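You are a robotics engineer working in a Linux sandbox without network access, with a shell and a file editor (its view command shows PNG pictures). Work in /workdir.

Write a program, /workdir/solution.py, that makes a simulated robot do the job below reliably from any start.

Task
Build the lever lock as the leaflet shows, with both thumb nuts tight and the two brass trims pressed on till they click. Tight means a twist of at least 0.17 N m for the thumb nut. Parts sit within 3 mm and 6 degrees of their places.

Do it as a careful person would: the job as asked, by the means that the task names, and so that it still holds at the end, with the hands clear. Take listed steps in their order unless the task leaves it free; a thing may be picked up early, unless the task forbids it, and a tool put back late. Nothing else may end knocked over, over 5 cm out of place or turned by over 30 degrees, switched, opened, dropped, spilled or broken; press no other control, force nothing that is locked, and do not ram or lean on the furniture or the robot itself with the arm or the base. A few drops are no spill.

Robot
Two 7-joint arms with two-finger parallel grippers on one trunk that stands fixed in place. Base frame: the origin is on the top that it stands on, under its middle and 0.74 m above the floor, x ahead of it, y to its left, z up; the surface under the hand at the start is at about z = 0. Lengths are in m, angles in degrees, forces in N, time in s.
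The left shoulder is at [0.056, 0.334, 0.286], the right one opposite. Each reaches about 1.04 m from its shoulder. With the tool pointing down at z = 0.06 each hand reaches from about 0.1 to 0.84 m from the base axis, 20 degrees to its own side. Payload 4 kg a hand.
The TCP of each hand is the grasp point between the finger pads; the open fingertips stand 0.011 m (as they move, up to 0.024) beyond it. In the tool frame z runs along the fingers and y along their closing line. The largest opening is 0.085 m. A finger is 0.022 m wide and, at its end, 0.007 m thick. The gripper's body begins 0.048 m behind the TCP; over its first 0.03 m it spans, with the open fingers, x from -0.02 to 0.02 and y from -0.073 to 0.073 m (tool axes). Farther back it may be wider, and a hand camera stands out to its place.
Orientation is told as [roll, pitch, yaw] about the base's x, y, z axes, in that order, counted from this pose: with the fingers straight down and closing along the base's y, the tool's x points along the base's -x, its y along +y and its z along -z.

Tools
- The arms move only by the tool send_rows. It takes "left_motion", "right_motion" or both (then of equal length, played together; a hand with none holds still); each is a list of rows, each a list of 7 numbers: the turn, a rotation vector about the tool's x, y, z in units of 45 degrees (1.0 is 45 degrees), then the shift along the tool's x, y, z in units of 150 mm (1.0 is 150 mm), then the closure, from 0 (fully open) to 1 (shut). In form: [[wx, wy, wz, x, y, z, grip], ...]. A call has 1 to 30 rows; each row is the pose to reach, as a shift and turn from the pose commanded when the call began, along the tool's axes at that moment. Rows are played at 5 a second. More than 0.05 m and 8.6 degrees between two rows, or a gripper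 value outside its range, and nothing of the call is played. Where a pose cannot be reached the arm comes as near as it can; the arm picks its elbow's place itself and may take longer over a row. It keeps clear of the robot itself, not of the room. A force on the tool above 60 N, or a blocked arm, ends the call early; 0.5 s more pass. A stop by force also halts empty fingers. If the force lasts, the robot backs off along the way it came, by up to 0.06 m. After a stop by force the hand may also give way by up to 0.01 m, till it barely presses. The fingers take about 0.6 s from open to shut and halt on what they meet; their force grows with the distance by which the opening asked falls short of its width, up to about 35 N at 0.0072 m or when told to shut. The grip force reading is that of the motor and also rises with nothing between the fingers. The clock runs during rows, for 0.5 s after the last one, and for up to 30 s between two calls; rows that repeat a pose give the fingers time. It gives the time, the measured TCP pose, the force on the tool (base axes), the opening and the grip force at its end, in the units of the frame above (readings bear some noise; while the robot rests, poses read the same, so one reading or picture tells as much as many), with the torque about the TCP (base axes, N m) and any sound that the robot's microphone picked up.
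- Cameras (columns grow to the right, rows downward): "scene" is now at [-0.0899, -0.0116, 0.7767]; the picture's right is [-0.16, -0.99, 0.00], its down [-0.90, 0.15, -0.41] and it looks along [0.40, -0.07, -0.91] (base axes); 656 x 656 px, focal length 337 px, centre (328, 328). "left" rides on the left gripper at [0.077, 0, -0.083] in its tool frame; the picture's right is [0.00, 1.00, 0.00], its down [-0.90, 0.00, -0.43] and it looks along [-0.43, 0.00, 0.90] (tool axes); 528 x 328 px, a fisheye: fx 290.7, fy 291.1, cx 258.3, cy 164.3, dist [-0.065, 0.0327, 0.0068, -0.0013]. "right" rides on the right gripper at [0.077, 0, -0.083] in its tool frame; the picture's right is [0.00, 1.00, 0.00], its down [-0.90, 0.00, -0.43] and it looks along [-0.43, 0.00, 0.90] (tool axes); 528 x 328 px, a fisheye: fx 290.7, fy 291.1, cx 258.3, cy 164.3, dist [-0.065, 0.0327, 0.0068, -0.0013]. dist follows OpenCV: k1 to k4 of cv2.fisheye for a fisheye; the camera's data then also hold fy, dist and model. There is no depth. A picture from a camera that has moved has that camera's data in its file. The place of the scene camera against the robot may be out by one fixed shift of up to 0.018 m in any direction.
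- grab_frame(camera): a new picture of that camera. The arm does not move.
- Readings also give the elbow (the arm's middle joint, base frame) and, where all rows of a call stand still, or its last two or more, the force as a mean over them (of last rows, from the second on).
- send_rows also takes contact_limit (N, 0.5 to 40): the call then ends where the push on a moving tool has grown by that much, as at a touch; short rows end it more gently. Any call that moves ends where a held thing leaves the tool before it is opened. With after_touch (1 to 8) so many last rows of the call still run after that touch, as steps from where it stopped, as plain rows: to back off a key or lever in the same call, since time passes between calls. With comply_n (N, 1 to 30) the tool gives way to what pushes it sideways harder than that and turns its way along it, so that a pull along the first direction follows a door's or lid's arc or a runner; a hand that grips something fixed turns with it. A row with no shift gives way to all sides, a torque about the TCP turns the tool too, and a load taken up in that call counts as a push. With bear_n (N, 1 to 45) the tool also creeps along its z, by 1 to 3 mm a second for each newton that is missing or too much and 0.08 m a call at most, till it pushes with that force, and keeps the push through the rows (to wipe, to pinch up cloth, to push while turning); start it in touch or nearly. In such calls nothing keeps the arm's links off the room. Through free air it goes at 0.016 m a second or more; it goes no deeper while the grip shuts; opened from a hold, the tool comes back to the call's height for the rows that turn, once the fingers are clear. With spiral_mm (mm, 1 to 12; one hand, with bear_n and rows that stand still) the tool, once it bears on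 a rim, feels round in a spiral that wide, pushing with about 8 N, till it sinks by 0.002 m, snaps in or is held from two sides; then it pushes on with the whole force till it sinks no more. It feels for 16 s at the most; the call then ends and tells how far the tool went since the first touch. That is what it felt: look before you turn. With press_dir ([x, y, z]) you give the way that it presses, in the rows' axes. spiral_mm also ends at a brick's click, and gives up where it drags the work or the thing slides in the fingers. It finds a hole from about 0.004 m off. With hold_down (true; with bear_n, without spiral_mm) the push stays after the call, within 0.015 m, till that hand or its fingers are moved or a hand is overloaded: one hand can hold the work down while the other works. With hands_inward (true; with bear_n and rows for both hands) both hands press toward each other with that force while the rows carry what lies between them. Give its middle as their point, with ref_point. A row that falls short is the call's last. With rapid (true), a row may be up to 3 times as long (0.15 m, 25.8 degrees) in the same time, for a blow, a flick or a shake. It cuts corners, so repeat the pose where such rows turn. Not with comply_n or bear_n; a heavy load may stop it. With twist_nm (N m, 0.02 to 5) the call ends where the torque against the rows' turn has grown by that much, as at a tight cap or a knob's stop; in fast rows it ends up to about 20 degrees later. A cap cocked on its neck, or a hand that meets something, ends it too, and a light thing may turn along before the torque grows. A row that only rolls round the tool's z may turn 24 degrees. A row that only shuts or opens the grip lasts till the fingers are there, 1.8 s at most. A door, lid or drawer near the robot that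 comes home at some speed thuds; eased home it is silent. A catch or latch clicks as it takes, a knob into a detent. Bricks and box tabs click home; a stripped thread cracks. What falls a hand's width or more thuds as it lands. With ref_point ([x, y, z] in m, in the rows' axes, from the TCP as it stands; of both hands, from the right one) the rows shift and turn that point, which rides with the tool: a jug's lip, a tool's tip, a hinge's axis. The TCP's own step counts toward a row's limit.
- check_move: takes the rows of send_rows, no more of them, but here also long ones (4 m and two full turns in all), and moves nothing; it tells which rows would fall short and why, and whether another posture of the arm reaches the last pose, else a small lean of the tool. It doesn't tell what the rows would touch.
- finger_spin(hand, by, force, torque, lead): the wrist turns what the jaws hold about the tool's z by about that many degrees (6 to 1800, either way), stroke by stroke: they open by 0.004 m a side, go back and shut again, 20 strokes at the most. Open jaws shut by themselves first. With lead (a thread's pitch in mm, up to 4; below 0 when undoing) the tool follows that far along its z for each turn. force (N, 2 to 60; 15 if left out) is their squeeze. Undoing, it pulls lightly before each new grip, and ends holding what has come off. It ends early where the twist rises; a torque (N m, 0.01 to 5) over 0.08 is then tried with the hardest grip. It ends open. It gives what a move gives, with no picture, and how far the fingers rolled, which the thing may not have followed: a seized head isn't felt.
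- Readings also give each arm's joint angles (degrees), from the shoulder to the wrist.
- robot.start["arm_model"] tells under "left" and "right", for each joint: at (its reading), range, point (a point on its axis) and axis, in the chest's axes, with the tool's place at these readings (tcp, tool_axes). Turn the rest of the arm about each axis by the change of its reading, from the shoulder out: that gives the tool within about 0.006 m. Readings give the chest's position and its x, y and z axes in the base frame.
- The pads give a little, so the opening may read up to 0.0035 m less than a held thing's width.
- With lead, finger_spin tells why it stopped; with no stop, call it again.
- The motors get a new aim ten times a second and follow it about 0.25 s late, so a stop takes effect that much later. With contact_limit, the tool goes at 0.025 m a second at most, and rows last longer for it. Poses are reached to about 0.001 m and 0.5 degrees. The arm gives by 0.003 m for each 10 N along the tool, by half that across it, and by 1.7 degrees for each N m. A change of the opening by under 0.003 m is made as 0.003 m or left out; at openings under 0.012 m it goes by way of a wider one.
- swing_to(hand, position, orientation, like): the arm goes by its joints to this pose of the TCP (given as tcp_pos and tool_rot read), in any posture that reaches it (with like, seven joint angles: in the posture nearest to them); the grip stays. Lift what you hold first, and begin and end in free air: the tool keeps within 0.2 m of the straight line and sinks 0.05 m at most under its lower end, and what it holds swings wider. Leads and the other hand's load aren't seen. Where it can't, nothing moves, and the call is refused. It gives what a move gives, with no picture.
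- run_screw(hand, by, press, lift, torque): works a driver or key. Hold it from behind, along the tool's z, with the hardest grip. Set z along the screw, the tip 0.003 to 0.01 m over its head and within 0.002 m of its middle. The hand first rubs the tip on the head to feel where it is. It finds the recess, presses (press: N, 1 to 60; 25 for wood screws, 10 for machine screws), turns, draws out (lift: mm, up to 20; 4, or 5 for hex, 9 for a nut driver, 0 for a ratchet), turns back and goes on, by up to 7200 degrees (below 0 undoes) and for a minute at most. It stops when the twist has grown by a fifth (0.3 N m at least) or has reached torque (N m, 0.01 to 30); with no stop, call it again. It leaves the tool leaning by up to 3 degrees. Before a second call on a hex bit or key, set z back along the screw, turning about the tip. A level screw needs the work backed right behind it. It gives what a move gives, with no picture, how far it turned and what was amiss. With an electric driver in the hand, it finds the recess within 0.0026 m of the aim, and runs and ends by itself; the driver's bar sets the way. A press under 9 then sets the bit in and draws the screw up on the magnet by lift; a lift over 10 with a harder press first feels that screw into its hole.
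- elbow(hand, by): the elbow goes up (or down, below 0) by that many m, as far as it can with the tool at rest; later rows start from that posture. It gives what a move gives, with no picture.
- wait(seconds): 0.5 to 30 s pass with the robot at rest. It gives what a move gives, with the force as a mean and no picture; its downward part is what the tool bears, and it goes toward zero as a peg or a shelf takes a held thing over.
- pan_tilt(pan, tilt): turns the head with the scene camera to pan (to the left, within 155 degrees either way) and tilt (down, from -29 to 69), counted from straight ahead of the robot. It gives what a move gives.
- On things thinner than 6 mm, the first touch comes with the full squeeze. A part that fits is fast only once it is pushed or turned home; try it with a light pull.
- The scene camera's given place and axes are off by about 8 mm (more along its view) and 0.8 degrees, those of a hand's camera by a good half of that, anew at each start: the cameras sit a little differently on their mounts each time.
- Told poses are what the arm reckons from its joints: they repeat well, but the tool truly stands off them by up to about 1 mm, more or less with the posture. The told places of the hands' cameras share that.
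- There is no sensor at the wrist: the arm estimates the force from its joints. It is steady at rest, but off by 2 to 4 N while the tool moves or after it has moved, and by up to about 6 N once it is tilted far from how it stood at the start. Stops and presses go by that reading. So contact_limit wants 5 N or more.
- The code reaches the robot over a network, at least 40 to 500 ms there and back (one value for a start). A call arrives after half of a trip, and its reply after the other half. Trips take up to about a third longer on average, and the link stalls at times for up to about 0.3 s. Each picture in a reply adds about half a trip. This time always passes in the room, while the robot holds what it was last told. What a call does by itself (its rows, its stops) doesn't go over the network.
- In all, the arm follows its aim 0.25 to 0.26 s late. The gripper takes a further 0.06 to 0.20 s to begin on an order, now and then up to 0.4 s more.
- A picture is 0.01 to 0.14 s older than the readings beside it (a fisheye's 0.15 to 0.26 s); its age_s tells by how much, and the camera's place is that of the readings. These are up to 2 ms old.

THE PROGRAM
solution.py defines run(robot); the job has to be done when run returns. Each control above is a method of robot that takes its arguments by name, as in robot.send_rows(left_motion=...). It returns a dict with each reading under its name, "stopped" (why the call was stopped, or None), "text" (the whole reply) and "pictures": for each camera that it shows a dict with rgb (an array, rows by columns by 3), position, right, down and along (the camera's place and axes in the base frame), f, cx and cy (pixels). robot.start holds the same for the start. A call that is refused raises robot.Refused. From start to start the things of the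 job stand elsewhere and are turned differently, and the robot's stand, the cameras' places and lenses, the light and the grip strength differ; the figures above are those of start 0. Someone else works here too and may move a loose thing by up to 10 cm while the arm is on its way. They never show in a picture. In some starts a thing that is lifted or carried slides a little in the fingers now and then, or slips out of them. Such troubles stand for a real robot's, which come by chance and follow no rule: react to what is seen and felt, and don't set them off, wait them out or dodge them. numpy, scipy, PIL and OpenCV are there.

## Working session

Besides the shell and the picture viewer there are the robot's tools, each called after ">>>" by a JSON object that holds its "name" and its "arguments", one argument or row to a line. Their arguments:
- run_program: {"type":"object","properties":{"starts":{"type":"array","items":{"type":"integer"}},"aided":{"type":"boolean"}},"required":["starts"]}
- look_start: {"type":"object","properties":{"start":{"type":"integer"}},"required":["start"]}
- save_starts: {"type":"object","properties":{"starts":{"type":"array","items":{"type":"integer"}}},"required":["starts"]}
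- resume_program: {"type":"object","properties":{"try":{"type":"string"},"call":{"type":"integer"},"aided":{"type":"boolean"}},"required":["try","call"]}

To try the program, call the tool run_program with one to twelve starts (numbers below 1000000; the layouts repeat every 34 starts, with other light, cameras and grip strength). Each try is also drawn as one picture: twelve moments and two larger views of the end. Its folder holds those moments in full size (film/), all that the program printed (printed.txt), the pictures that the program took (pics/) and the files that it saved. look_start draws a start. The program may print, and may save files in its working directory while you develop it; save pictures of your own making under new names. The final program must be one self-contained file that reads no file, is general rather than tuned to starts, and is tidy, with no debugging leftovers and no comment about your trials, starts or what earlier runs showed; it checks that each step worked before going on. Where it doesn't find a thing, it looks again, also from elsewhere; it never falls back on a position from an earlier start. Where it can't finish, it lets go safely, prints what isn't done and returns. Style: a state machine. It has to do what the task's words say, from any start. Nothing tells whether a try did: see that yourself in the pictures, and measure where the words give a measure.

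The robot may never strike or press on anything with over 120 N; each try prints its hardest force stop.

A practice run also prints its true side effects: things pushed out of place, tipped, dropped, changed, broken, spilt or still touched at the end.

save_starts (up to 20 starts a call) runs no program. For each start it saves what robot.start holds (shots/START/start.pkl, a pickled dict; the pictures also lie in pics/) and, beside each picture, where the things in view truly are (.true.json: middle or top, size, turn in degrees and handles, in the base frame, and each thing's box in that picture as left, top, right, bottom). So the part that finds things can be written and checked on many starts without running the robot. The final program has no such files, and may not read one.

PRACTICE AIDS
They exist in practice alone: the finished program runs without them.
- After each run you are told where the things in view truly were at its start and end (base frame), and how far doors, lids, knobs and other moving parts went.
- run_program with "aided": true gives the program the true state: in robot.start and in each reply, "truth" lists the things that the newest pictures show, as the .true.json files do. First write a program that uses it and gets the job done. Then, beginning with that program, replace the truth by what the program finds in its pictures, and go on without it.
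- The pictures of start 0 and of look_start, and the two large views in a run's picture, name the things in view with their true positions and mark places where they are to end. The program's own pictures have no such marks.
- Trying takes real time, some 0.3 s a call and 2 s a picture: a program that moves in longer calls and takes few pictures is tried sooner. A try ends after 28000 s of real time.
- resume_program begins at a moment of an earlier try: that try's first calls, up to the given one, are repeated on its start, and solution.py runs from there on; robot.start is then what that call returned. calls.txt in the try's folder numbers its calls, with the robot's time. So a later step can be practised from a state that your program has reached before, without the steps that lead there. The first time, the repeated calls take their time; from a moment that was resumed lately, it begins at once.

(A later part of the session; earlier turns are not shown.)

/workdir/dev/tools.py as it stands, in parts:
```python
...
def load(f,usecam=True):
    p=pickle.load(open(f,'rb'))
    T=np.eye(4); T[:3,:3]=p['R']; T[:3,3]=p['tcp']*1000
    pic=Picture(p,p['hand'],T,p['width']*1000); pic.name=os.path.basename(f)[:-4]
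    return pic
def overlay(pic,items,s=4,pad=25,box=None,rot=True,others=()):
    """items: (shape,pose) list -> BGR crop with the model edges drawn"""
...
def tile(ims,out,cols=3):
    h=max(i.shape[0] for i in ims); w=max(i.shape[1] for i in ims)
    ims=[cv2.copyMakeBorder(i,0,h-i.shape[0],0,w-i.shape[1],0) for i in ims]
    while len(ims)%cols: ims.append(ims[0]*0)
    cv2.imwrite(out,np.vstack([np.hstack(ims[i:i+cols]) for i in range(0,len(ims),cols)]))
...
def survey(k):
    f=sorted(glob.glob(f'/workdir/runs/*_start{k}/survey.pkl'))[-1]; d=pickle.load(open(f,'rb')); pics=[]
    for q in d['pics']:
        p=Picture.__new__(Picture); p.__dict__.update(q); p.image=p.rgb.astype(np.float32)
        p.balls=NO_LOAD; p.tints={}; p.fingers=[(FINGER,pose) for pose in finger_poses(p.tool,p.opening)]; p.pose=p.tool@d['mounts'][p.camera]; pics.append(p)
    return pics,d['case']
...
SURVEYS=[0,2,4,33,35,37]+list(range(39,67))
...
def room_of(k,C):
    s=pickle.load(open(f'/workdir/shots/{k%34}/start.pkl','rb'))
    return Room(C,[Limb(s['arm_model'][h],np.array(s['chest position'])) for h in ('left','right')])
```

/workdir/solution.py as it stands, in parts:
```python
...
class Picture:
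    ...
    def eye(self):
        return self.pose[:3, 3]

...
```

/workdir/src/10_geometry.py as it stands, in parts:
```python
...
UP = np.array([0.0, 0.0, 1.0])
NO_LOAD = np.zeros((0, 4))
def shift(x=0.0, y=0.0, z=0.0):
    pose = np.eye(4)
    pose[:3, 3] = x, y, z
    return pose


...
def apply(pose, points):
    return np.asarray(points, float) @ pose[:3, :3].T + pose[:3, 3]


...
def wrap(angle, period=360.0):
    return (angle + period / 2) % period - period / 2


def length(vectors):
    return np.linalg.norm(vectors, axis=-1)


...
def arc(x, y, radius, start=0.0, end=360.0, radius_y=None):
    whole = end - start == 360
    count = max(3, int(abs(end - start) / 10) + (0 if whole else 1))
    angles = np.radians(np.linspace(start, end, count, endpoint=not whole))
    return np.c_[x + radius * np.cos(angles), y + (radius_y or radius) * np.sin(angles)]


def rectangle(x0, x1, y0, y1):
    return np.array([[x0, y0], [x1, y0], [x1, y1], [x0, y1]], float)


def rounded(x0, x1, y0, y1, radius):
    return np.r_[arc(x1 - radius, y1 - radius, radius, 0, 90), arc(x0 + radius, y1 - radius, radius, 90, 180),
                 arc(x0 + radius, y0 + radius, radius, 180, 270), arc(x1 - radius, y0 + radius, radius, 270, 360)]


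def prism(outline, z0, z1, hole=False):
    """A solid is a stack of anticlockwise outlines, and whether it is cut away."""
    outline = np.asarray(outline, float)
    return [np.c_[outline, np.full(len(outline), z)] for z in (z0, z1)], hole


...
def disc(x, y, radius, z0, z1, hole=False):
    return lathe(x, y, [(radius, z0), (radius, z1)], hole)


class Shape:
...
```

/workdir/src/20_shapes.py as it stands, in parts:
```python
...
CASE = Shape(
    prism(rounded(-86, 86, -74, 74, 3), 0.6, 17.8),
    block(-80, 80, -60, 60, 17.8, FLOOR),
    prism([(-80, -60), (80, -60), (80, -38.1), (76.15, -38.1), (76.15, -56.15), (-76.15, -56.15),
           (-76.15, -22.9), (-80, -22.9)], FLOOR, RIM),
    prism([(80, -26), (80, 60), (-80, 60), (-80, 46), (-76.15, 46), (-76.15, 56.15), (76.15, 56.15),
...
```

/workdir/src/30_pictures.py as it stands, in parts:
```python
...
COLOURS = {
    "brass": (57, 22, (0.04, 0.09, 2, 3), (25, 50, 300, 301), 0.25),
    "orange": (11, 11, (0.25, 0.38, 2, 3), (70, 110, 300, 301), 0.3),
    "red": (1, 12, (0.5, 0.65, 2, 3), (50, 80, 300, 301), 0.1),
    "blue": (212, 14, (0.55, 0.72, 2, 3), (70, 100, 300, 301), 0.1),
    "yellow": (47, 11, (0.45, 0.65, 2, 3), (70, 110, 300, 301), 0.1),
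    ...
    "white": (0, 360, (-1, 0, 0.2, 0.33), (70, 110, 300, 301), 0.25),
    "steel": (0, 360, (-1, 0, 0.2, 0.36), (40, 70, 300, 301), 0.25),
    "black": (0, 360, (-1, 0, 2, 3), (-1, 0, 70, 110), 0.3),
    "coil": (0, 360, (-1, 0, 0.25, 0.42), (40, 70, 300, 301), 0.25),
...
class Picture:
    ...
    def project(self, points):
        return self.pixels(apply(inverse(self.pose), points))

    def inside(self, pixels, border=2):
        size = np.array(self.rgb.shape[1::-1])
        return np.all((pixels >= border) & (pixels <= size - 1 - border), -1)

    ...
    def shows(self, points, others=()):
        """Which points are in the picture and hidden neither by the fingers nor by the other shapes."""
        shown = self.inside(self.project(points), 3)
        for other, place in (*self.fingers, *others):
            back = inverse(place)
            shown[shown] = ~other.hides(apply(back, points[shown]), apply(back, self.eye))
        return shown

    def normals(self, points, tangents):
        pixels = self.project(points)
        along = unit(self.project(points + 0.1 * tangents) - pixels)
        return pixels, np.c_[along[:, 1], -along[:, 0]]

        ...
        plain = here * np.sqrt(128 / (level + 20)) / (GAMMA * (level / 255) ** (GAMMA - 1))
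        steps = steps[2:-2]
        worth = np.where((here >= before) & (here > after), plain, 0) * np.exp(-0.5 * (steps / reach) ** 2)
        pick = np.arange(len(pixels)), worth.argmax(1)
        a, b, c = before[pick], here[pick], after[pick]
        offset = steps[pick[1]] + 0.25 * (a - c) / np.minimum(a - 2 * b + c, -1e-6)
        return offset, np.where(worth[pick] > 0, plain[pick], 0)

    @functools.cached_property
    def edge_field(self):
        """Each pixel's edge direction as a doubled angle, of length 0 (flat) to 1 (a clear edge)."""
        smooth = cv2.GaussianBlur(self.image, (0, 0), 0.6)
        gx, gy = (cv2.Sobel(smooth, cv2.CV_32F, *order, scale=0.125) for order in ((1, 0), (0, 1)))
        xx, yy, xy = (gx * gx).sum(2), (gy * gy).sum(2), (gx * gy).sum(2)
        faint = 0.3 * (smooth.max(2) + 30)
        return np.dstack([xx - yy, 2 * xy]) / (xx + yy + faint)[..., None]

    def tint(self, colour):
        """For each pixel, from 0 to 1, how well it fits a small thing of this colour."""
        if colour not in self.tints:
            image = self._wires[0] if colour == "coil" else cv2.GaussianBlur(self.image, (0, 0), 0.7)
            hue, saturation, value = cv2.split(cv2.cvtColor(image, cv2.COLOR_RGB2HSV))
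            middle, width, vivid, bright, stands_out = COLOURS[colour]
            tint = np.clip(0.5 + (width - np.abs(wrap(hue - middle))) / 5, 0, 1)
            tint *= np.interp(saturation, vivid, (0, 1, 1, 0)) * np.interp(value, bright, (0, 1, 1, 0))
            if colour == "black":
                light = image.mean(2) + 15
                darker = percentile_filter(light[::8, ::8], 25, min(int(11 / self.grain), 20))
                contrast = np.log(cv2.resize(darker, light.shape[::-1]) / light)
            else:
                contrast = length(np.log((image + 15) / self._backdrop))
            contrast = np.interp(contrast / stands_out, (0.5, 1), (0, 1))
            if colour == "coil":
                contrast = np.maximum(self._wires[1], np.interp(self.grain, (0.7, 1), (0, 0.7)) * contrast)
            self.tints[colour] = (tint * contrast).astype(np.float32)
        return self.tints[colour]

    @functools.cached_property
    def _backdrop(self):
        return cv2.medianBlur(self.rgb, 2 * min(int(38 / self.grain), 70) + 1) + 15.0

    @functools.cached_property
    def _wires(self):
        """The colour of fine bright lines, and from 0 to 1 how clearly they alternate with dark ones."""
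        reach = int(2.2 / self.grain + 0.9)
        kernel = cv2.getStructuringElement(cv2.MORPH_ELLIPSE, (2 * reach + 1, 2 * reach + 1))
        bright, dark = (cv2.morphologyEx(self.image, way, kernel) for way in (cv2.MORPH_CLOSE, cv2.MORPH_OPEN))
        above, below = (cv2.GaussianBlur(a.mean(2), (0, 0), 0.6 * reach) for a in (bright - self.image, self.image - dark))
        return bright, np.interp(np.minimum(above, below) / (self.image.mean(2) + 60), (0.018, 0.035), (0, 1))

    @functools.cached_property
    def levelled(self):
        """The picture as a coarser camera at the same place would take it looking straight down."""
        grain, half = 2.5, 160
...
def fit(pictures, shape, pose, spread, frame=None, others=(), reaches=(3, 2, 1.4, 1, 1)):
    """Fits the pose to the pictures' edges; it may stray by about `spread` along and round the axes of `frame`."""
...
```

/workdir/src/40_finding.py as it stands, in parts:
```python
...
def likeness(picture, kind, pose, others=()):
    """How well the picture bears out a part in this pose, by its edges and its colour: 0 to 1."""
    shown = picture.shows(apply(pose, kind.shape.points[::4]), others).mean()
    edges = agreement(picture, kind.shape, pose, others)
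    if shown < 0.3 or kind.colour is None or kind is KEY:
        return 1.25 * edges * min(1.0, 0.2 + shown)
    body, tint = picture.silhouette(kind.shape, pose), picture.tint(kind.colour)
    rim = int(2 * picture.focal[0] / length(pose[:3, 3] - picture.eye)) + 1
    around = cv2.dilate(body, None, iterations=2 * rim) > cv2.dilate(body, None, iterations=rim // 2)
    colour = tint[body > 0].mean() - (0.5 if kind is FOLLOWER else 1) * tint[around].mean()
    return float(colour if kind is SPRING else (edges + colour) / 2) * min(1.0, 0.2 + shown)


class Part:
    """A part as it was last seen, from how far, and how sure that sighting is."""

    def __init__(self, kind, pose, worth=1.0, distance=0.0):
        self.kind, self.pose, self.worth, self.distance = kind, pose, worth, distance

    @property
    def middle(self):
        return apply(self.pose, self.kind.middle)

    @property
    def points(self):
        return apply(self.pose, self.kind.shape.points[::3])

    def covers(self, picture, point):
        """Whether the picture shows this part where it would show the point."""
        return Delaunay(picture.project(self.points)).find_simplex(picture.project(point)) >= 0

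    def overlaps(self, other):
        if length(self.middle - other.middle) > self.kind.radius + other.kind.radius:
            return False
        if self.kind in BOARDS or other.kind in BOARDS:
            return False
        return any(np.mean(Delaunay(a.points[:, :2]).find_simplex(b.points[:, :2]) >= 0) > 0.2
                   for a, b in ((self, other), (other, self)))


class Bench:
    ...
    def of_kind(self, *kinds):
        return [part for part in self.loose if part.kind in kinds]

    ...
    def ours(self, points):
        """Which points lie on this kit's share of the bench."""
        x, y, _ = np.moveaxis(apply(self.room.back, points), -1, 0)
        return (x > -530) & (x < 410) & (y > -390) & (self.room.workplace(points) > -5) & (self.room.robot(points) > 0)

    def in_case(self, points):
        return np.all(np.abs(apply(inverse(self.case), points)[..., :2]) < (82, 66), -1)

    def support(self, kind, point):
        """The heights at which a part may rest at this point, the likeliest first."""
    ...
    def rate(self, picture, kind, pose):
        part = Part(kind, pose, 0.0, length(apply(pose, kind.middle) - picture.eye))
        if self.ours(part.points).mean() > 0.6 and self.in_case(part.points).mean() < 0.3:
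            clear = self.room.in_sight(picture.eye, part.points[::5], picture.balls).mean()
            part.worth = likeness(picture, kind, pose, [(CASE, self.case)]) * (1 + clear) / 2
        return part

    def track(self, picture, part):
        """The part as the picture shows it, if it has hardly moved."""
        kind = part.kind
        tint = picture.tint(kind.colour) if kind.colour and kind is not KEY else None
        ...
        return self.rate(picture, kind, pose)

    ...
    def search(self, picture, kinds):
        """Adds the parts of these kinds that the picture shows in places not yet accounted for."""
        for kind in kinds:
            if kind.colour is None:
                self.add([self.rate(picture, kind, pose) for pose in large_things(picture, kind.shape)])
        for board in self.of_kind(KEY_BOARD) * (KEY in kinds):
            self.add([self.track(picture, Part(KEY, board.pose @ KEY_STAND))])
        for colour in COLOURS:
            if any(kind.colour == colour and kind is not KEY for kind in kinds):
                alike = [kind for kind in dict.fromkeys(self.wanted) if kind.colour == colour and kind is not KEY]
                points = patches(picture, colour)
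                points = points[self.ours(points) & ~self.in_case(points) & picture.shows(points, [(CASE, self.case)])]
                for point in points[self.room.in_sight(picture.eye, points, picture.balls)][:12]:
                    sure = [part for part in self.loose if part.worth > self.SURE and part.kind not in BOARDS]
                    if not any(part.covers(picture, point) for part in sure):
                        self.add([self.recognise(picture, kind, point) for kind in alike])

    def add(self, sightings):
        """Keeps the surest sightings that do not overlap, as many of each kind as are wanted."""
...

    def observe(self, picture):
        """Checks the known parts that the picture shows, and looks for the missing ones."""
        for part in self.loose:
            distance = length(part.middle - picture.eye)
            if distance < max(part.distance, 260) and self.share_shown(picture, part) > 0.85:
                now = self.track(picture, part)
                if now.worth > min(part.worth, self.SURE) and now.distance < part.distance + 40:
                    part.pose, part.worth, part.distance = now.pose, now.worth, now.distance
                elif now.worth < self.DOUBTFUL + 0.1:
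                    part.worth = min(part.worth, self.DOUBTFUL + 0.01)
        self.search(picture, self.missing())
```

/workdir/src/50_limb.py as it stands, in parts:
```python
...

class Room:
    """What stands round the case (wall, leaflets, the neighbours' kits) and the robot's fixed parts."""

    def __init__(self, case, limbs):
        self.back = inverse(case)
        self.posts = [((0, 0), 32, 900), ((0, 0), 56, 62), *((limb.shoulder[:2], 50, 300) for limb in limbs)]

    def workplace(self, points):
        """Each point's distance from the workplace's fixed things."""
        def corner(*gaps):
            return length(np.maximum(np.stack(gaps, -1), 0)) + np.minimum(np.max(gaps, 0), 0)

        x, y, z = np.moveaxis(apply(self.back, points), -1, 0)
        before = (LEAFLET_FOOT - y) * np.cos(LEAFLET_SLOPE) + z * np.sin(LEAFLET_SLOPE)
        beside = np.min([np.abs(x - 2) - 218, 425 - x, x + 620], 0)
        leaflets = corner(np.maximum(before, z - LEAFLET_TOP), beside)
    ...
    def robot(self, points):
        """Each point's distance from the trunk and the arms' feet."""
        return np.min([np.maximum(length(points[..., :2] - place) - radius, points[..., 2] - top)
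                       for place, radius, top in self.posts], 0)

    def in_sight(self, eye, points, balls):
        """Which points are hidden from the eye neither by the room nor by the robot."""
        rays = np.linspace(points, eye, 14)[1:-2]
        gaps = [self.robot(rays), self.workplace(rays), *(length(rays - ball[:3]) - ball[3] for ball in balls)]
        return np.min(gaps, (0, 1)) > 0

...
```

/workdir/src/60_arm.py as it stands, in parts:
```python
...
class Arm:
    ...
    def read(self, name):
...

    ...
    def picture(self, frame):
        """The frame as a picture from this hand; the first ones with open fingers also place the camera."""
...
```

```bash
cd /workdir && cat > /tmp/b.py <<'E'
exec(open('/workdir/dev/tools.py').read())
KINDS={K.name:K for K in [s[0] for s in STEPS]+BOARDS}
ims=[]
def best(pics,C,room,P):
    c=[p for p in pics[2:] if p.shows(P[None],[(CASE,C)]).all() and room.in_sight(p.eye,P[None],NO_LOAD).all()]
    return sorted(c,key=lambda p:length(p.eye-P))
for k,n in [(45,'spring'),(61,'spring'),(42,'spring'),(54,'spring'),(66,'spring'),(54,'snib'),(56,'sleeve'),(58,'key'),(52,'key barrel'),(66,'key barrel'),(64,'key barrel')]:
    pics,C=survey(k); room=room_of(k,C); d=pickle.load(open(f'dev/bench/{k%34}.pkl','rb'))
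    for nn,T,w,dist in d['loose']:
        if nn==n:
            K=KINDS[n]; p=min(pics[2:],key=lambda p:abs(length(p.eye-apply(T,K.middle))-dist)); p.name=f'{k} {n} {w:.2f}'
            ims.append(overlay(p,[(K.shape,T)],3,pad=(40,40)))
tile(ims,'v/a.png',6)
ims=[]
for k in (51,53,57):
    pics,C=survey(k); d=pickle.load(open(f'dev/bench/{k%34}.pkl','rb'))
    for p in pics[2:]:
        p.name=str(k); ims.append(overlay(p,[(KINDS[n].shape,T) for n,T,w,_ in d['loose'] if KINDS[n].colour=='brass'],0.9,box=[0,0,528,328]))
tile(ims,'v/b.png',4)
E
python /tmp/b.py
```

```text
(no output)
```

View /workdir/v/a.png

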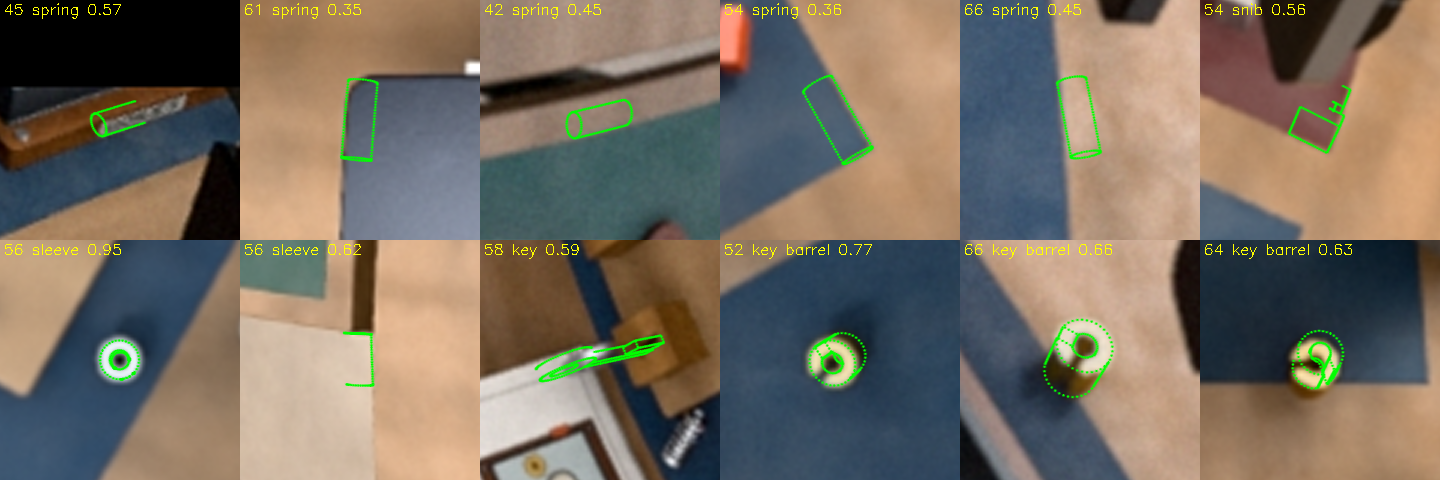

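View /workdir/v/b.png

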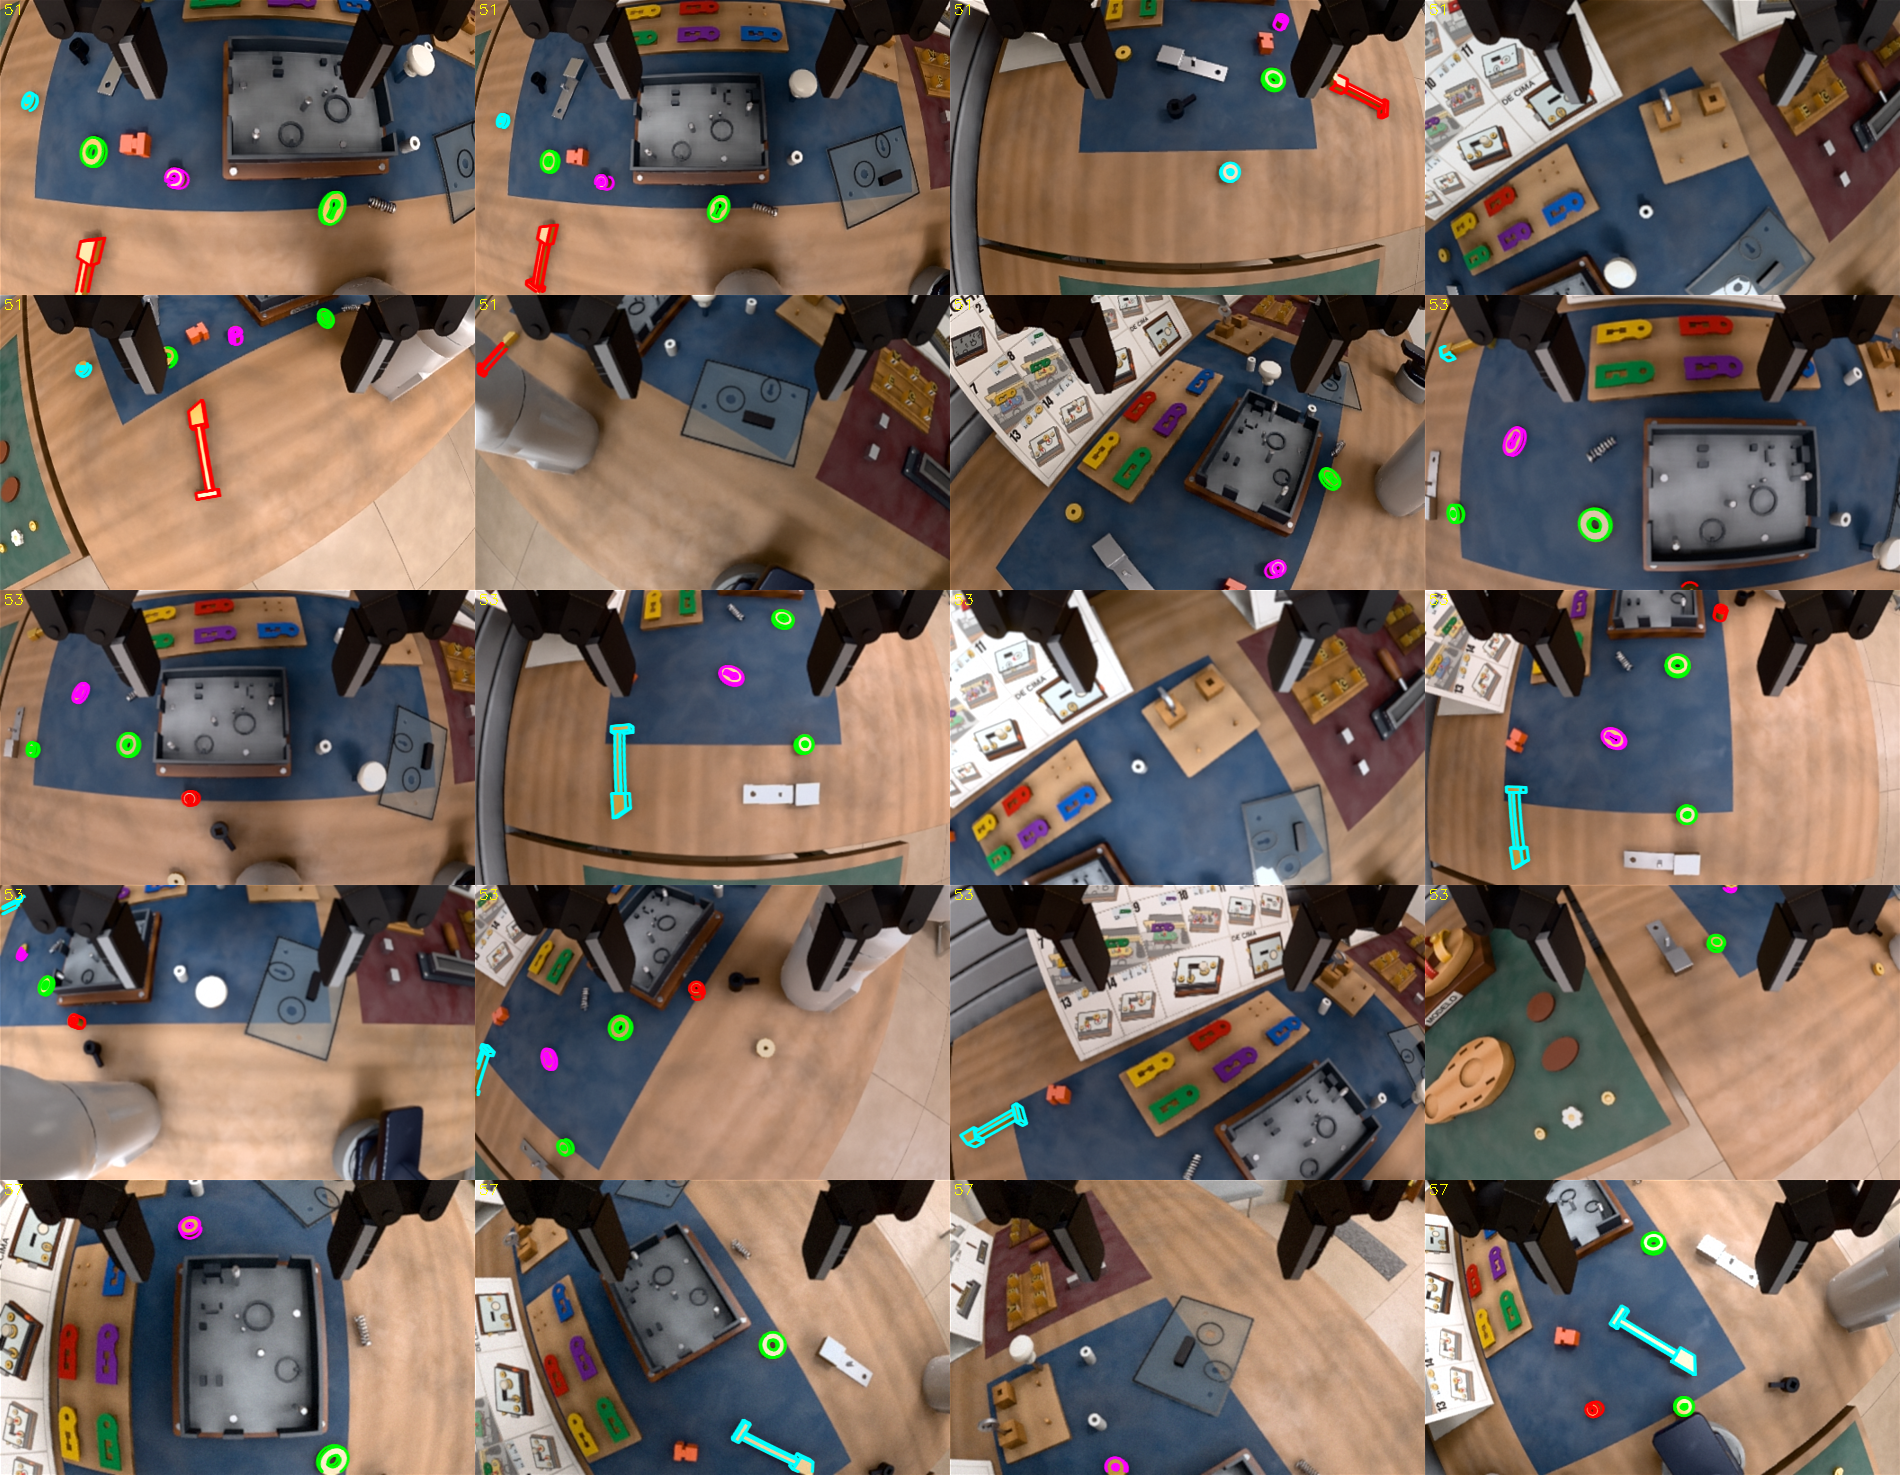

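```bash
cd /workdir && ls runs/010_start57 runs/010_start57/film | head -40; cat > /tmp/b.py <<'E'
exec(open('/workdir/dev/tools.py').read())
ims=[]
for k in SURVEYS:
    pics,C=survey(k)
    for p in pics:
        P=np.array([[0,0,20],[0,0,120.]])
        if p.shows(P).all() and length(p.eye[:2])<330 and len(ims)<12 and p.inside(p.project(P),25).all():
            im=np.ascontiguousarray(p.rgb[:,:,::-1]).copy()
            for z in (0,50,100,150,200):
                for q in p.project(np.c_[arc(0,0,32),np.full(36,z)]): cv2.circle(im,tuple(int(v) for v in q),1,(0,255,0),-1)
            c=p.project(P).mean(0).astype(int); im=cv2.copyMakeBorder(im,150,150,150,150,0)[c[1]+20:c[1]+280,c[0]+20:c[0]+280]
            im=cv2.resize(im,None,fx=1.6,fy=1.6); cv2.putText(im,f'{k} {p.eye.round()}',(3,14),0,0.5,(0,255,255),1); ims.append(im); break
tile(ims,'v/a.png',4)
E
python /tmp/b.py
```

```text
runs/010_start57:
calls.txt
film
film.png
pics
printed.txt
solution.py
survey.pkl

runs/010_start57/film:
00_0s.png
01_18s.png
02_18s.png
03_27s.png
04_27s.png
05_33s.png
06_33s.png
07_39s.png
08_39s.png
09_47s.png
10_47s.png
11_48s.png
```

View /workdir/v/a.png

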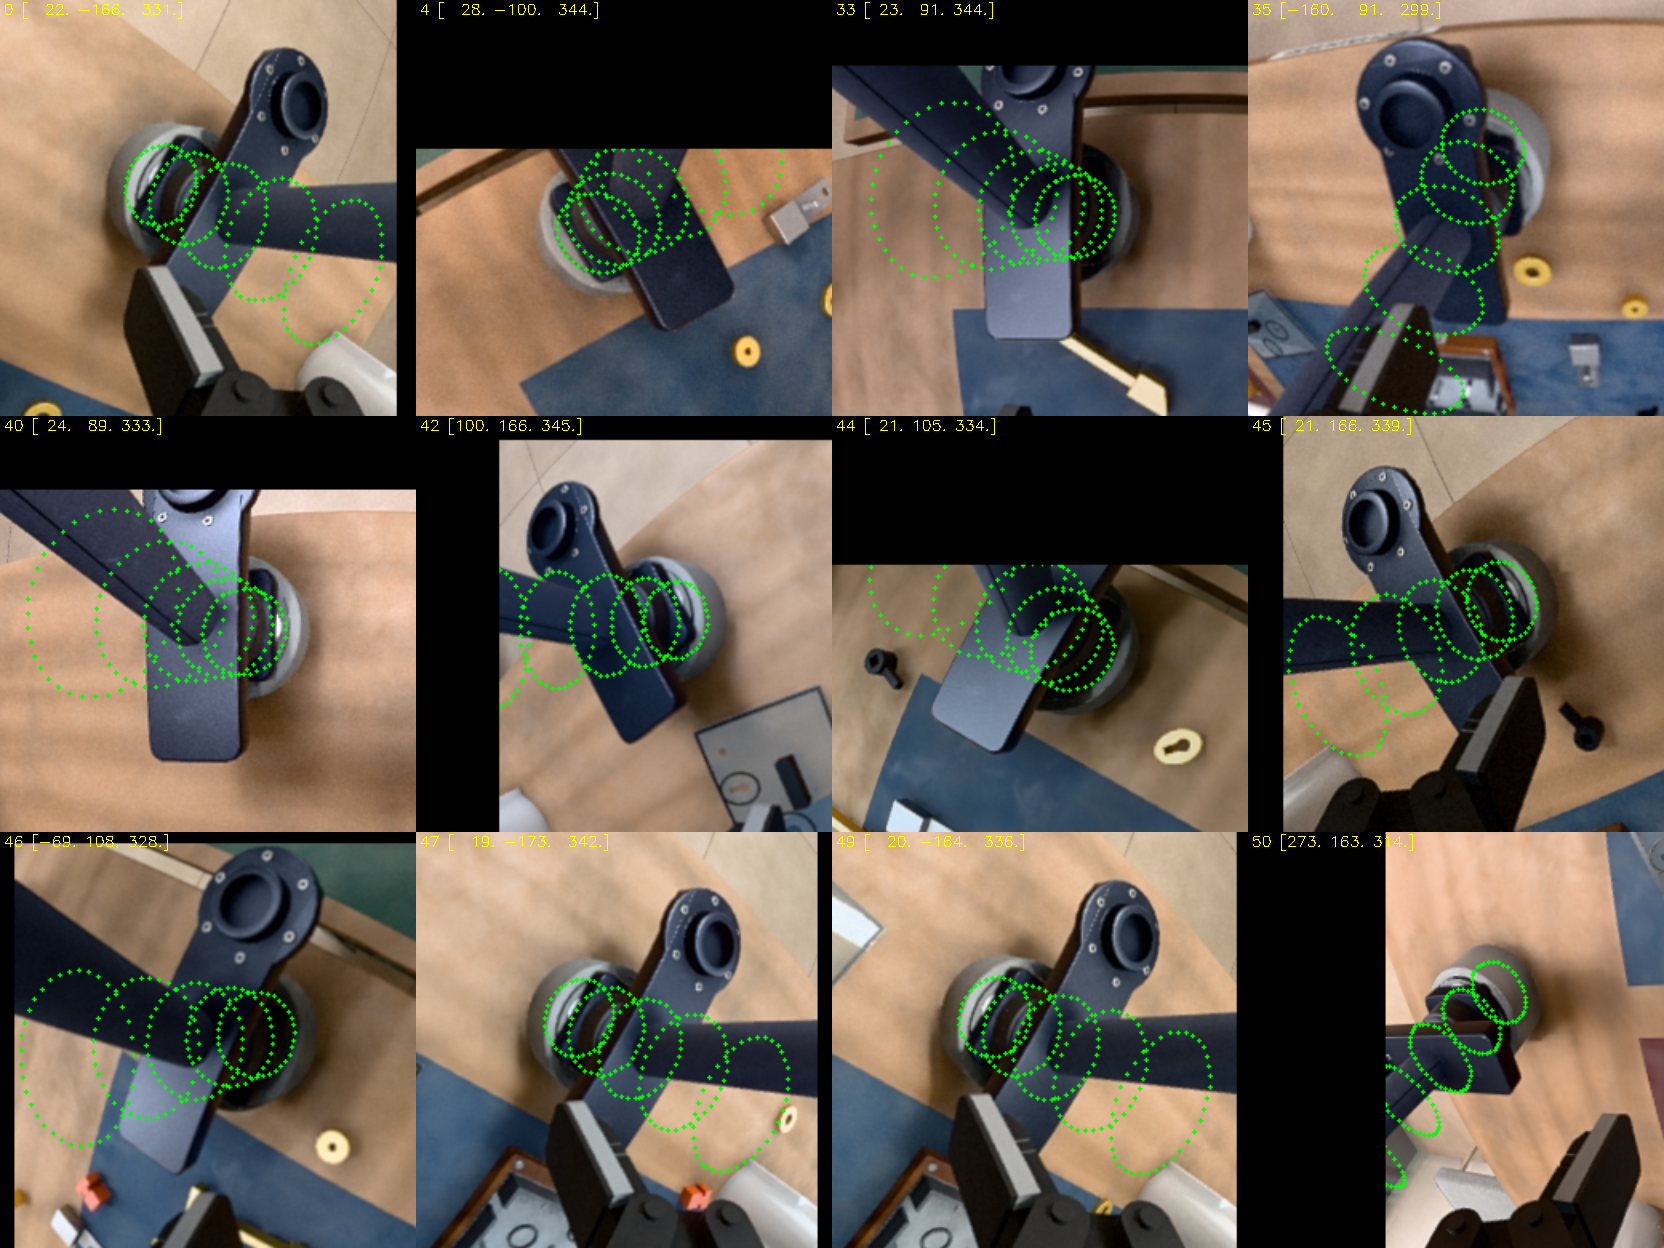

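```bash
cd /workdir && cat > /tmp/b.py <<'E'
exec(open('/workdir/dev/tools.py').read())
sel=[]
for k in SURVEYS:
    pics,C=survey(k)
    for p in pics:
        P=np.array([[0,0,20],[0,0,120.]])
        if p.shows(P).all() and length(p.eye[:2])<330 and len(sel)<12 and p.inside(p.project(P),25).all(): sel.append(p); break
def sh(x1,w,z): return Shape(prism(rounded(15,x1,-w,w,7),z-0.1,z))
best=[]
for z in range(85,135,3):
  for x1 in range(55,85,3):
    for w in (20,23,26,29):
        s=sh(x1,w,z); sc=0
        for p in sel[1:8]:
            px,n=p.normals(s.points,s.tangents); ok=p.inside(px,3)
            f=p.edge_field[px[ok,1].round().astype(int),px[ok,0].round().astype(int)]
            sc+=(f*np.c_[n[ok,0]**2-n[ok,1]**2,2*n[ok,0]*n[ok,1]]).sum()/len(px)
        best.append((sc,z,x1,w))
best.sort(reverse=True); print(best[:4])
_,z,x1,w=best[0]
S=Shape(prism(rounded(-110,x1,-w,w,7),z-12,z),disc(0,0,52,0,25),([np.c_[rectangle(-18,14,-14,14),[z]*4],np.c_[rectangle(-18-45,14-45,-14,14),[z+300]*4]],False),spacing=4)
ims=[]
for p in sel:
    c=p.project(np.array([0,0,80.])).astype(int); ims.append(overlay(p,[(S,np.eye(4))],1.6,box=[c[0]-130,c[1]-130,c[0]+130,c[1]+130],rot=False))
tile(ims,'v/a.png',4)
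E
python /tmp/b.py
```

```text
[(np.float64(3.4958669607343946), 106, 73, 26), (np.float64(2.988902370124264), 109, 73, 26), (np.float64(2.8880336130341107), 103, 73, 26), (np.float64(2.75354324592596), 103, 73, 29)]
```

View /workdir/v/a.png

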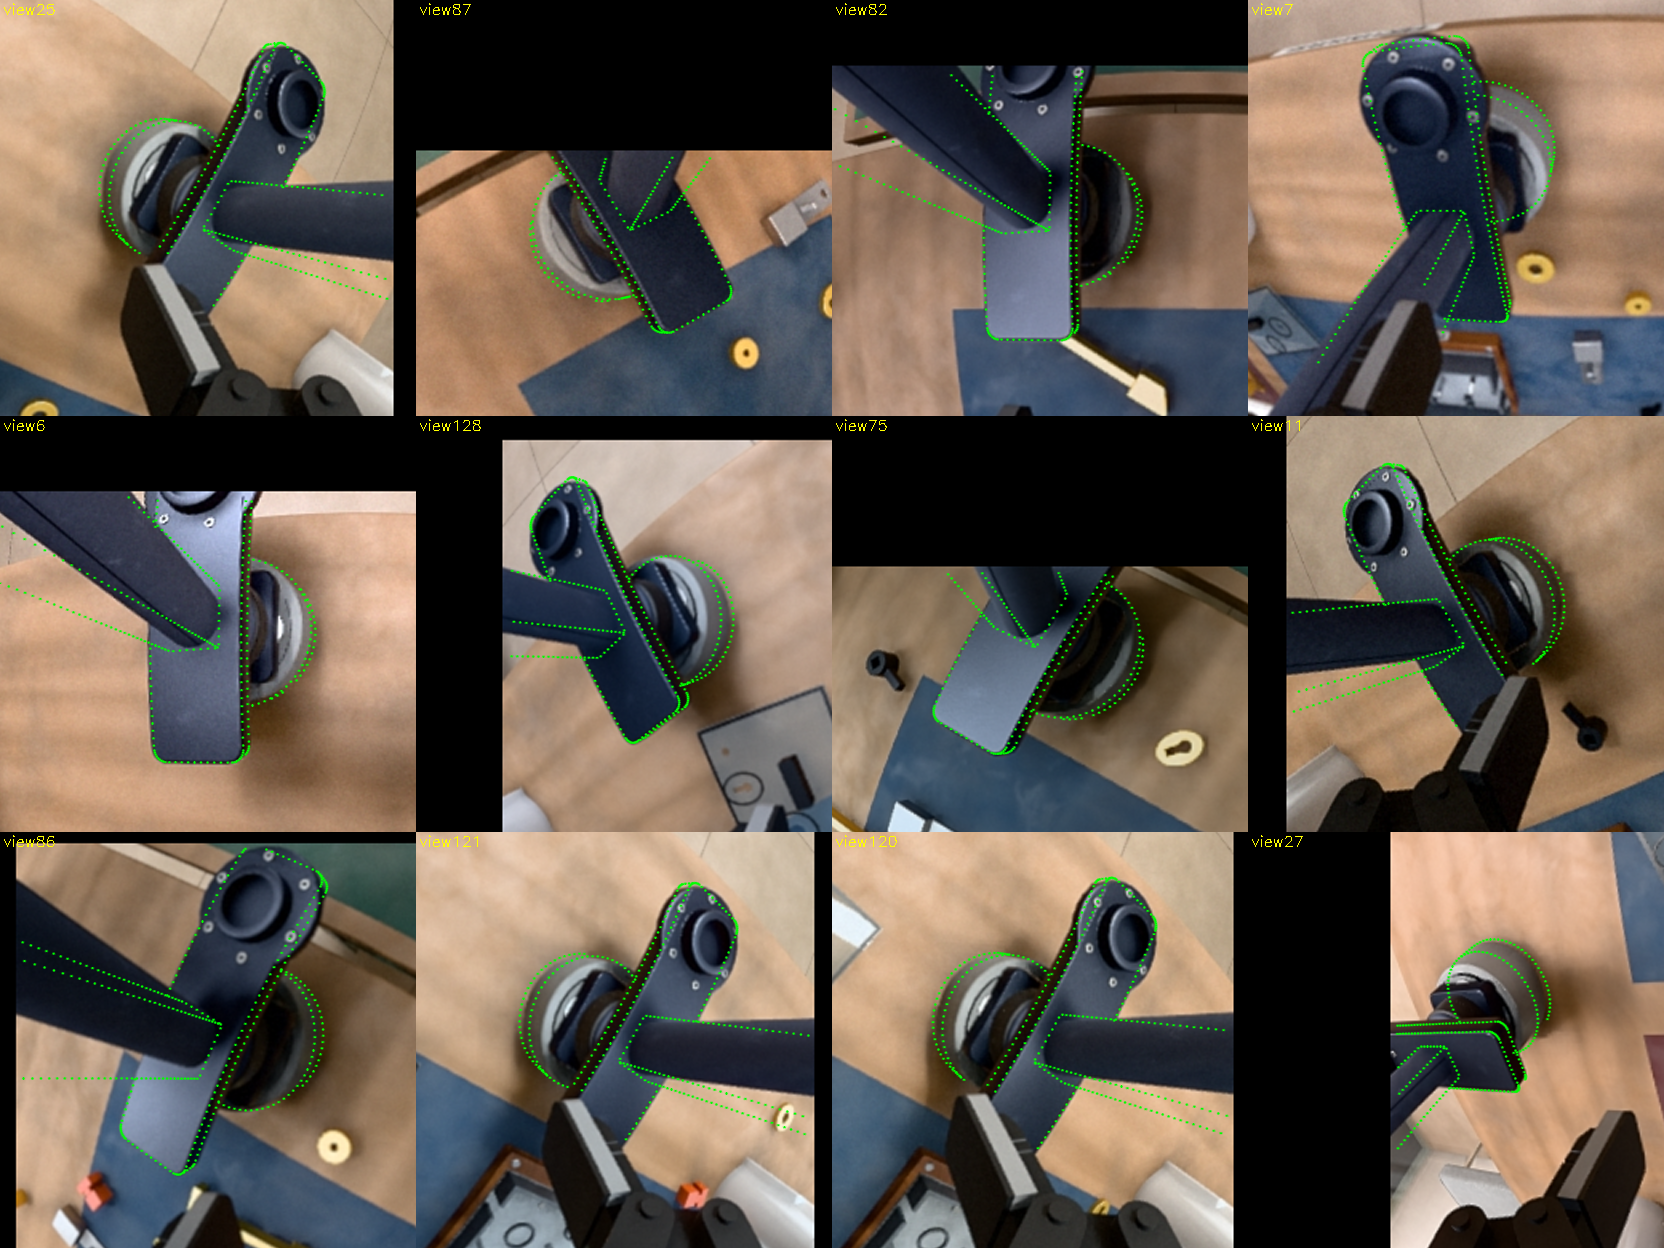

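```bash
cd /workdir && python - <<'E'
s=open('src/50_limb.py').read()
s=s.replace('''        self.posts = [((0, 0), 32, 900), ((0, 0), 56, 62), *((limb.shoulder[:2], 50, 300) for limb in limbs)]
''','''        self.posts = [((0, 0), 24, 900), ((0, 0), 49, 45), ((0, 0), 36, 100), *((limb.shoulder[:2], 50, 300) for limb in limbs)]
''')
s=s.replace('''        def corner(*gaps):
            return length(np.maximum(np.stack(gaps, -1), 0)) + np.minimum(np.max(gaps, 0), 0)

''','')
s=s.replace('''class Room:''','''def corner(*gaps):
    """The distance from a corner, given the distances from its faces."""
    return length(np.maximum(np.stack(gaps, -1), 0)) + np.minimum(np.max(gaps, 0), 0)


class Room:''')
s=s.replace('''        """Each point's distance from the trunk and the arms' feet."""
        return np.min([np.maximum(length(points[..., :2] - place) - radius, points[..., 2] - top)
                       for place, radius, top in self.posts], 0)
''','''        """Each point's distance from the arms' feet and from the trunk with its plate and leaning mast."""
        x, y, z = np.moveaxis(points, -1, 0)
        plate = corner(np.abs(x + 19) - 92, np.abs(y) - 27, np.abs(z - 100) - 7)
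        mast = corner(np.hypot(x + 0.28 * (z - 106), y) - 22, 100 - z)
        return np.min([plate, mast, *(corner(length(points[..., :2] - place) - radius, z - top)
                                      for place, radius, top in self.posts)], 0)
''')
s=s.replace("rays = np.linspace(points, eye, 14)[1:-2]","rays = np.linspace(points, eye, 30)[1:-5]")
open('src/50_limb.py','w').write(s)

s=open('src/30_pictures.py').read()
old=s[s.index("    def tint(self, colour):"):s.index("    @functools.cached_property\n    def _wires")]
new='''    def tint(self, colour):
        """For each pixel, from 0 to 1, how well it fits a small thing of this colour."""
        if colour not in self.tints:
            image = self._wires[0] if colour == "coil" else self._smooth
            hue, saturation, value = cv2.split(cv2.cvtColor(image, cv2.COLOR_RGB2HSV))
            middle, width, vivid, bright, stands_out = COLOURS[colour]
            wood = hue[(hue > 15) & (hue < 38) & (saturation > 0.25)]
            if colour == "brass":
                middle += (np.median(wood) if len(wood) > 0.03 * hue.size else 25) - 29
            tint = np.clip(0.5 + (width - np.abs(wrap(hue - middle))) / 5, 0, 1)
            tint *= np.interp(saturation, vivid, (0, 1, 1, 0)) * np.interp(value, bright, (0, 1, 1, 0))
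            contrast = np.interp((self._darkness if colour == "black" else self._contrast) / stands_out, (0.5, 1), (0, 1))
            if colour == "coil":
                contrast = np.maximum(self._wires[1], np.interp(self.grain, (0.7, 1), (0, 0.7)) * contrast)
            self.tints[colour] = (tint * contrast).astype(np.float32)
        return self.tints[colour]

    @functools.cached_property
    def _smooth(self):
        return cv2.GaussianBlur(self.image, (0, 0), 0.7)

    @functools.cached_property
    def _contrast(self):
        """How much each pixel differs from the most similar ground near it."""
        ground = np.log(cv2.medianBlur(self.rgb, 2 * min(int(38 / self.grain), 70) + 1) + np.float32(15))
        own, reach = np.log(self._smooth + 15), int(14 / self.grain)
        return np.min([length(own - np.roll(ground, step, (0, 1))) for step in itertools.product((-reach, reach), repeat=2)], 0)

    @functools.cached_property
    def _darkness(self):
        """How much darker each pixel is than the darker ground near it."""
        light = self._smooth.mean(2) + 15
        ground = percentile_filter(light[::8, ::8], 25, min(int(11 / self.grain), 20))
        return np.log(cv2.resize(ground, light.shape[::-1]) / light)

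'''
s=s.replace(old,new)
s=s.replace('''"brass": (57, 22, (0.04, 0.09, 2, 3), (25, 50, 300, 301), 0.25),''','''"brass": (57, 23, (0.04, 0.09, 2, 3), (25, 50, 300, 301), 0.22),''')
s=s.replace('''(40, 70, 300, 301), 0.25),
}''','''(40, 70, 300, 301), 0.18),
}''')
open('src/30_pictures.py','w').write(s)

s=open('src/40_finding.py').read()
s=s.replace('''    """A part as it was last seen, from how far, and how sure that sighting is."""

    def __init__(self, kind, pose, worth=1.0, distance=0.0):
        self.kind, self.pose, self.worth, self.distance = kind, pose, worth, distance
''','''    """A part as it was last seen, from where, and how sure that sighting is."""

    def __init__(self, kind, pose, worth=1.0, eye=None):
        self.kind, self.pose, self.worth = kind, pose, worth
        self.eye = self.middle + 200 * UP if eye is None else eye

    @property
    def distance(self):
        return length(self.eye - self.middle)

    def seated(self, height):
        """The pose on the same line of sight in which the part rests at this height."""
        ray = self.eye - self.middle
        return shift(*ray * (height - apply(self.pose, self.kind.shape.points)[:, 2].min()) / ray[2]) @ self.pose
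''')
s=s.replace("part = Part(kind, pose, 0.0, length(apply(pose, kind.middle) - picture.eye))","part = Part(kind, pose, 0.0, picture.eye)")
s=s.replace("part.pose, part.worth, part.distance = now.pose, now.worth, now.distance","part.pose, part.worth, part.eye = now.pose, now.worth, now.eye")
s=s.replace("(x > -530) & (x < 410) & (y > -390)","(x > -500) & (x < 410) & (y > -365)")
s=s.replace("< (82, 66), -1)","< (85, 73), -1)")
s=s.replace('''        for board in self.of_kind(KEY_BOARD) * (KEY in kinds):
            self.add([self.track(picture, Part(KEY, board.pose @ KEY_STAND))])
''','''        for part in self.loose:
            if part.kind.colour and part.kind is not KEY and set(BOARDS) & set(kinds):
                part.pose = part.seated(self.support(part.kind, part.middle)[0])
        for board in self.of_kind(KEY_BOARD) * (KEY in kinds or KEY_BOARD in kinds):
            self.add([self.rate(picture, KEY, fit([picture], KEY.shape, board.pose @ KEY_STAND, [0.7, 0.7, 0, 0, 0, 1]))])
''')
s=s.replace("return 1.25 * edges * min(1.0, 0.2 + shown)","return (1.5 if kind is KEY else 1.3) * edges * min(1.0, 0.2 + shown)")
open('src/40_finding.py','w').write(s)
E
export OMP_NUM_THREADS=1; (python dev/t_find.py a > /tmp/fa & python dev/t_find.py b >/tmp/fb; wait); cat /tmp/fa /tmp/fb
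```

```text
0: 25s [11, 6, 2, 0, 0, 0, 0, 0, 0] []
4: 28s [11, 5, 2, 1, 1, 0, 0, 0, 0] [] BAD key barrel 0mm 25deg w0.81
35: 19s [11, 9, 3, 1, 1, 1, 1, 1] [('key board', 0.56)] MISSING key BAD spring 4mm 153deg w0.66
39: 20s [10, 8, 5, 0, 0, 0, 0, 0, 0] [] BAD spring 3mm 13deg w0.69 BAD red lever 22mm 1deg w0.80 BAD knob 8mm 41deg w0.92
41: 25s [11, 6, 3, 1, 1, 1, 1, 1] [('spring', 0.54)]
43: 33s [13, 9, 5, 3, 2, 2, 1, 1, 0] [('lever board', 0.56)] BAD spring 2mm 13deg w0.67
45: 22s [8, 6, 1, 1, 1, 1, 1, 1] [('yellow lever', 0.57), ('spring', 0.53)] BAD spring 492mm 76deg w0.53
47: 27s [14, 6, 2, 2, 2, 1, 1, 1, 1] [('spring', 0.53)] BAD spring 3mm 150deg w0.53
49: 20s [9, 6, 1, 0, 0, 0, 0, 0, 0] []
51: 26s [13, 6, 5, 1, 1, 1, 1] [('spring', 0.58)] MISSING thumb nut
53: 23s [11, 6, 5, 2, 1, 1, 0, 0, 0] [('lever board', 0.55)] BAD key barrel 1mm 15deg w0.69
55: 23s [11, 7, 5, 2, 1, 1, 0, 0] [] BAD key barrel 1mm 32deg w0.80
57: 23s [13, 9, 4, 1] [] MISSING oval trim BAD knob 13mm 9deg w0.73
59: 19s [8, 3, 3, 2, 2, 0, 0, 0] [] BAD key barrel 0mm 22deg w0.80
61: 32s [11, 7, 3, 2, 1, 1, 1, 1] [('spring', 0.31)] BAD spring 471mm 17deg w0.31 BAD key 7mm 1deg w0.65
63: 20s [12, 6, 3, 0, 0, 0, 0, 0] [('spring', 0.56)]
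65: 25s [14, 9, 5, 0, 0, 0, 0, 0] [] BAD yellow lever 25mm 0deg w0.86
2: 37s [12, 10, 4, 4, 1, 0, 0] [('key', 0.57)]
33: 28s [13, 11, 5, 1, 1, 0, 0, 0] [('key', 0.56), ('green lever', 0.56)] BAD key 11mm 4deg w0.56
37: 34s [9, 4, 2, 0, 0, 0, 0] [] BAD key barrel 0mm 116deg w0.67
40: 50s [14, 11, 7, 3, 1, 0, 0, 0] [] BAD key barrel 1mm 25deg w0.79
42: 35s [9, 2, 2, 2, 2, 1, 1, 1] [('spring', 0.47)] BAD key barrel 1mm 71deg w0.71
44: 28s [13, 10, 3, 1, 0, 0, 0, 0] [] BAD knob 9mm 7deg w0.71
46: 25s [12, 8, 4, 2, 2, 0, 0, 0, 0] [] BAD spring 2mm 14deg w0.64
48: 23s [11, 4, 3, 1, 1, 0, 0, 0, 0] [] BAD spring 12mm 2deg w0.68 BAD key barrel 0mm 22deg w0.70 BAD sleeve 9mm 7deg w0.92
50: 19s [11, 4, 1, 1, 1, 0, 0, 0] [] BAD key barrel 1mm 46deg w0.87
52: 23s [13, 8, 5, 1, 1, 1, 1, 1] [('lever board', 0.56), ('spring', 0.42)] BAD spring 4mm 120deg w0.42 BAD key barrel 1mm 105deg w0.77
54: 24s [13, 8, 4, 3, 3, 1, 1, 1] [('follower', 0.56), ('spring', 0.38)] BAD spring 230mm 104deg w0.38 BAD red lever 24mm 1deg w0.74
56: 29s [13, 11, 3, 3, 1, 1, 1, 0] [('lever board', 0.56)]
58: 29s [14, 8, 3, 1, 0, 0, 0, 0, 0] [] BAD spring 1mm 150deg w0.70
60: 19s [14, 7, 2, 0, 0, 0, 0] [('spring', 0.57)] BAD red lever 1mm 180deg w0.72 BAD key barrel 1mm 25deg w0.74 BAD knob 9mm 8deg w0.83
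62: 23s [12, 7, 2, 1, 0, 0, 0, 0] [] BAD red lever 23mm 1deg w0.75 BAD key barrel 2mm 18deg w0.66
64: 36s [14, 9, 3, 2, 2, 2, 1, 0] [('sleeve', 0.58)] BAD key barrel 1mm 108deg w0.70
66: 25s [11, 9, 5, 3, 1, 1, 1, 1] [('spring', 0.46)] BAD spring 3mm 19deg w0.46 BAD key barrel 0mm 88deg w0.75
```

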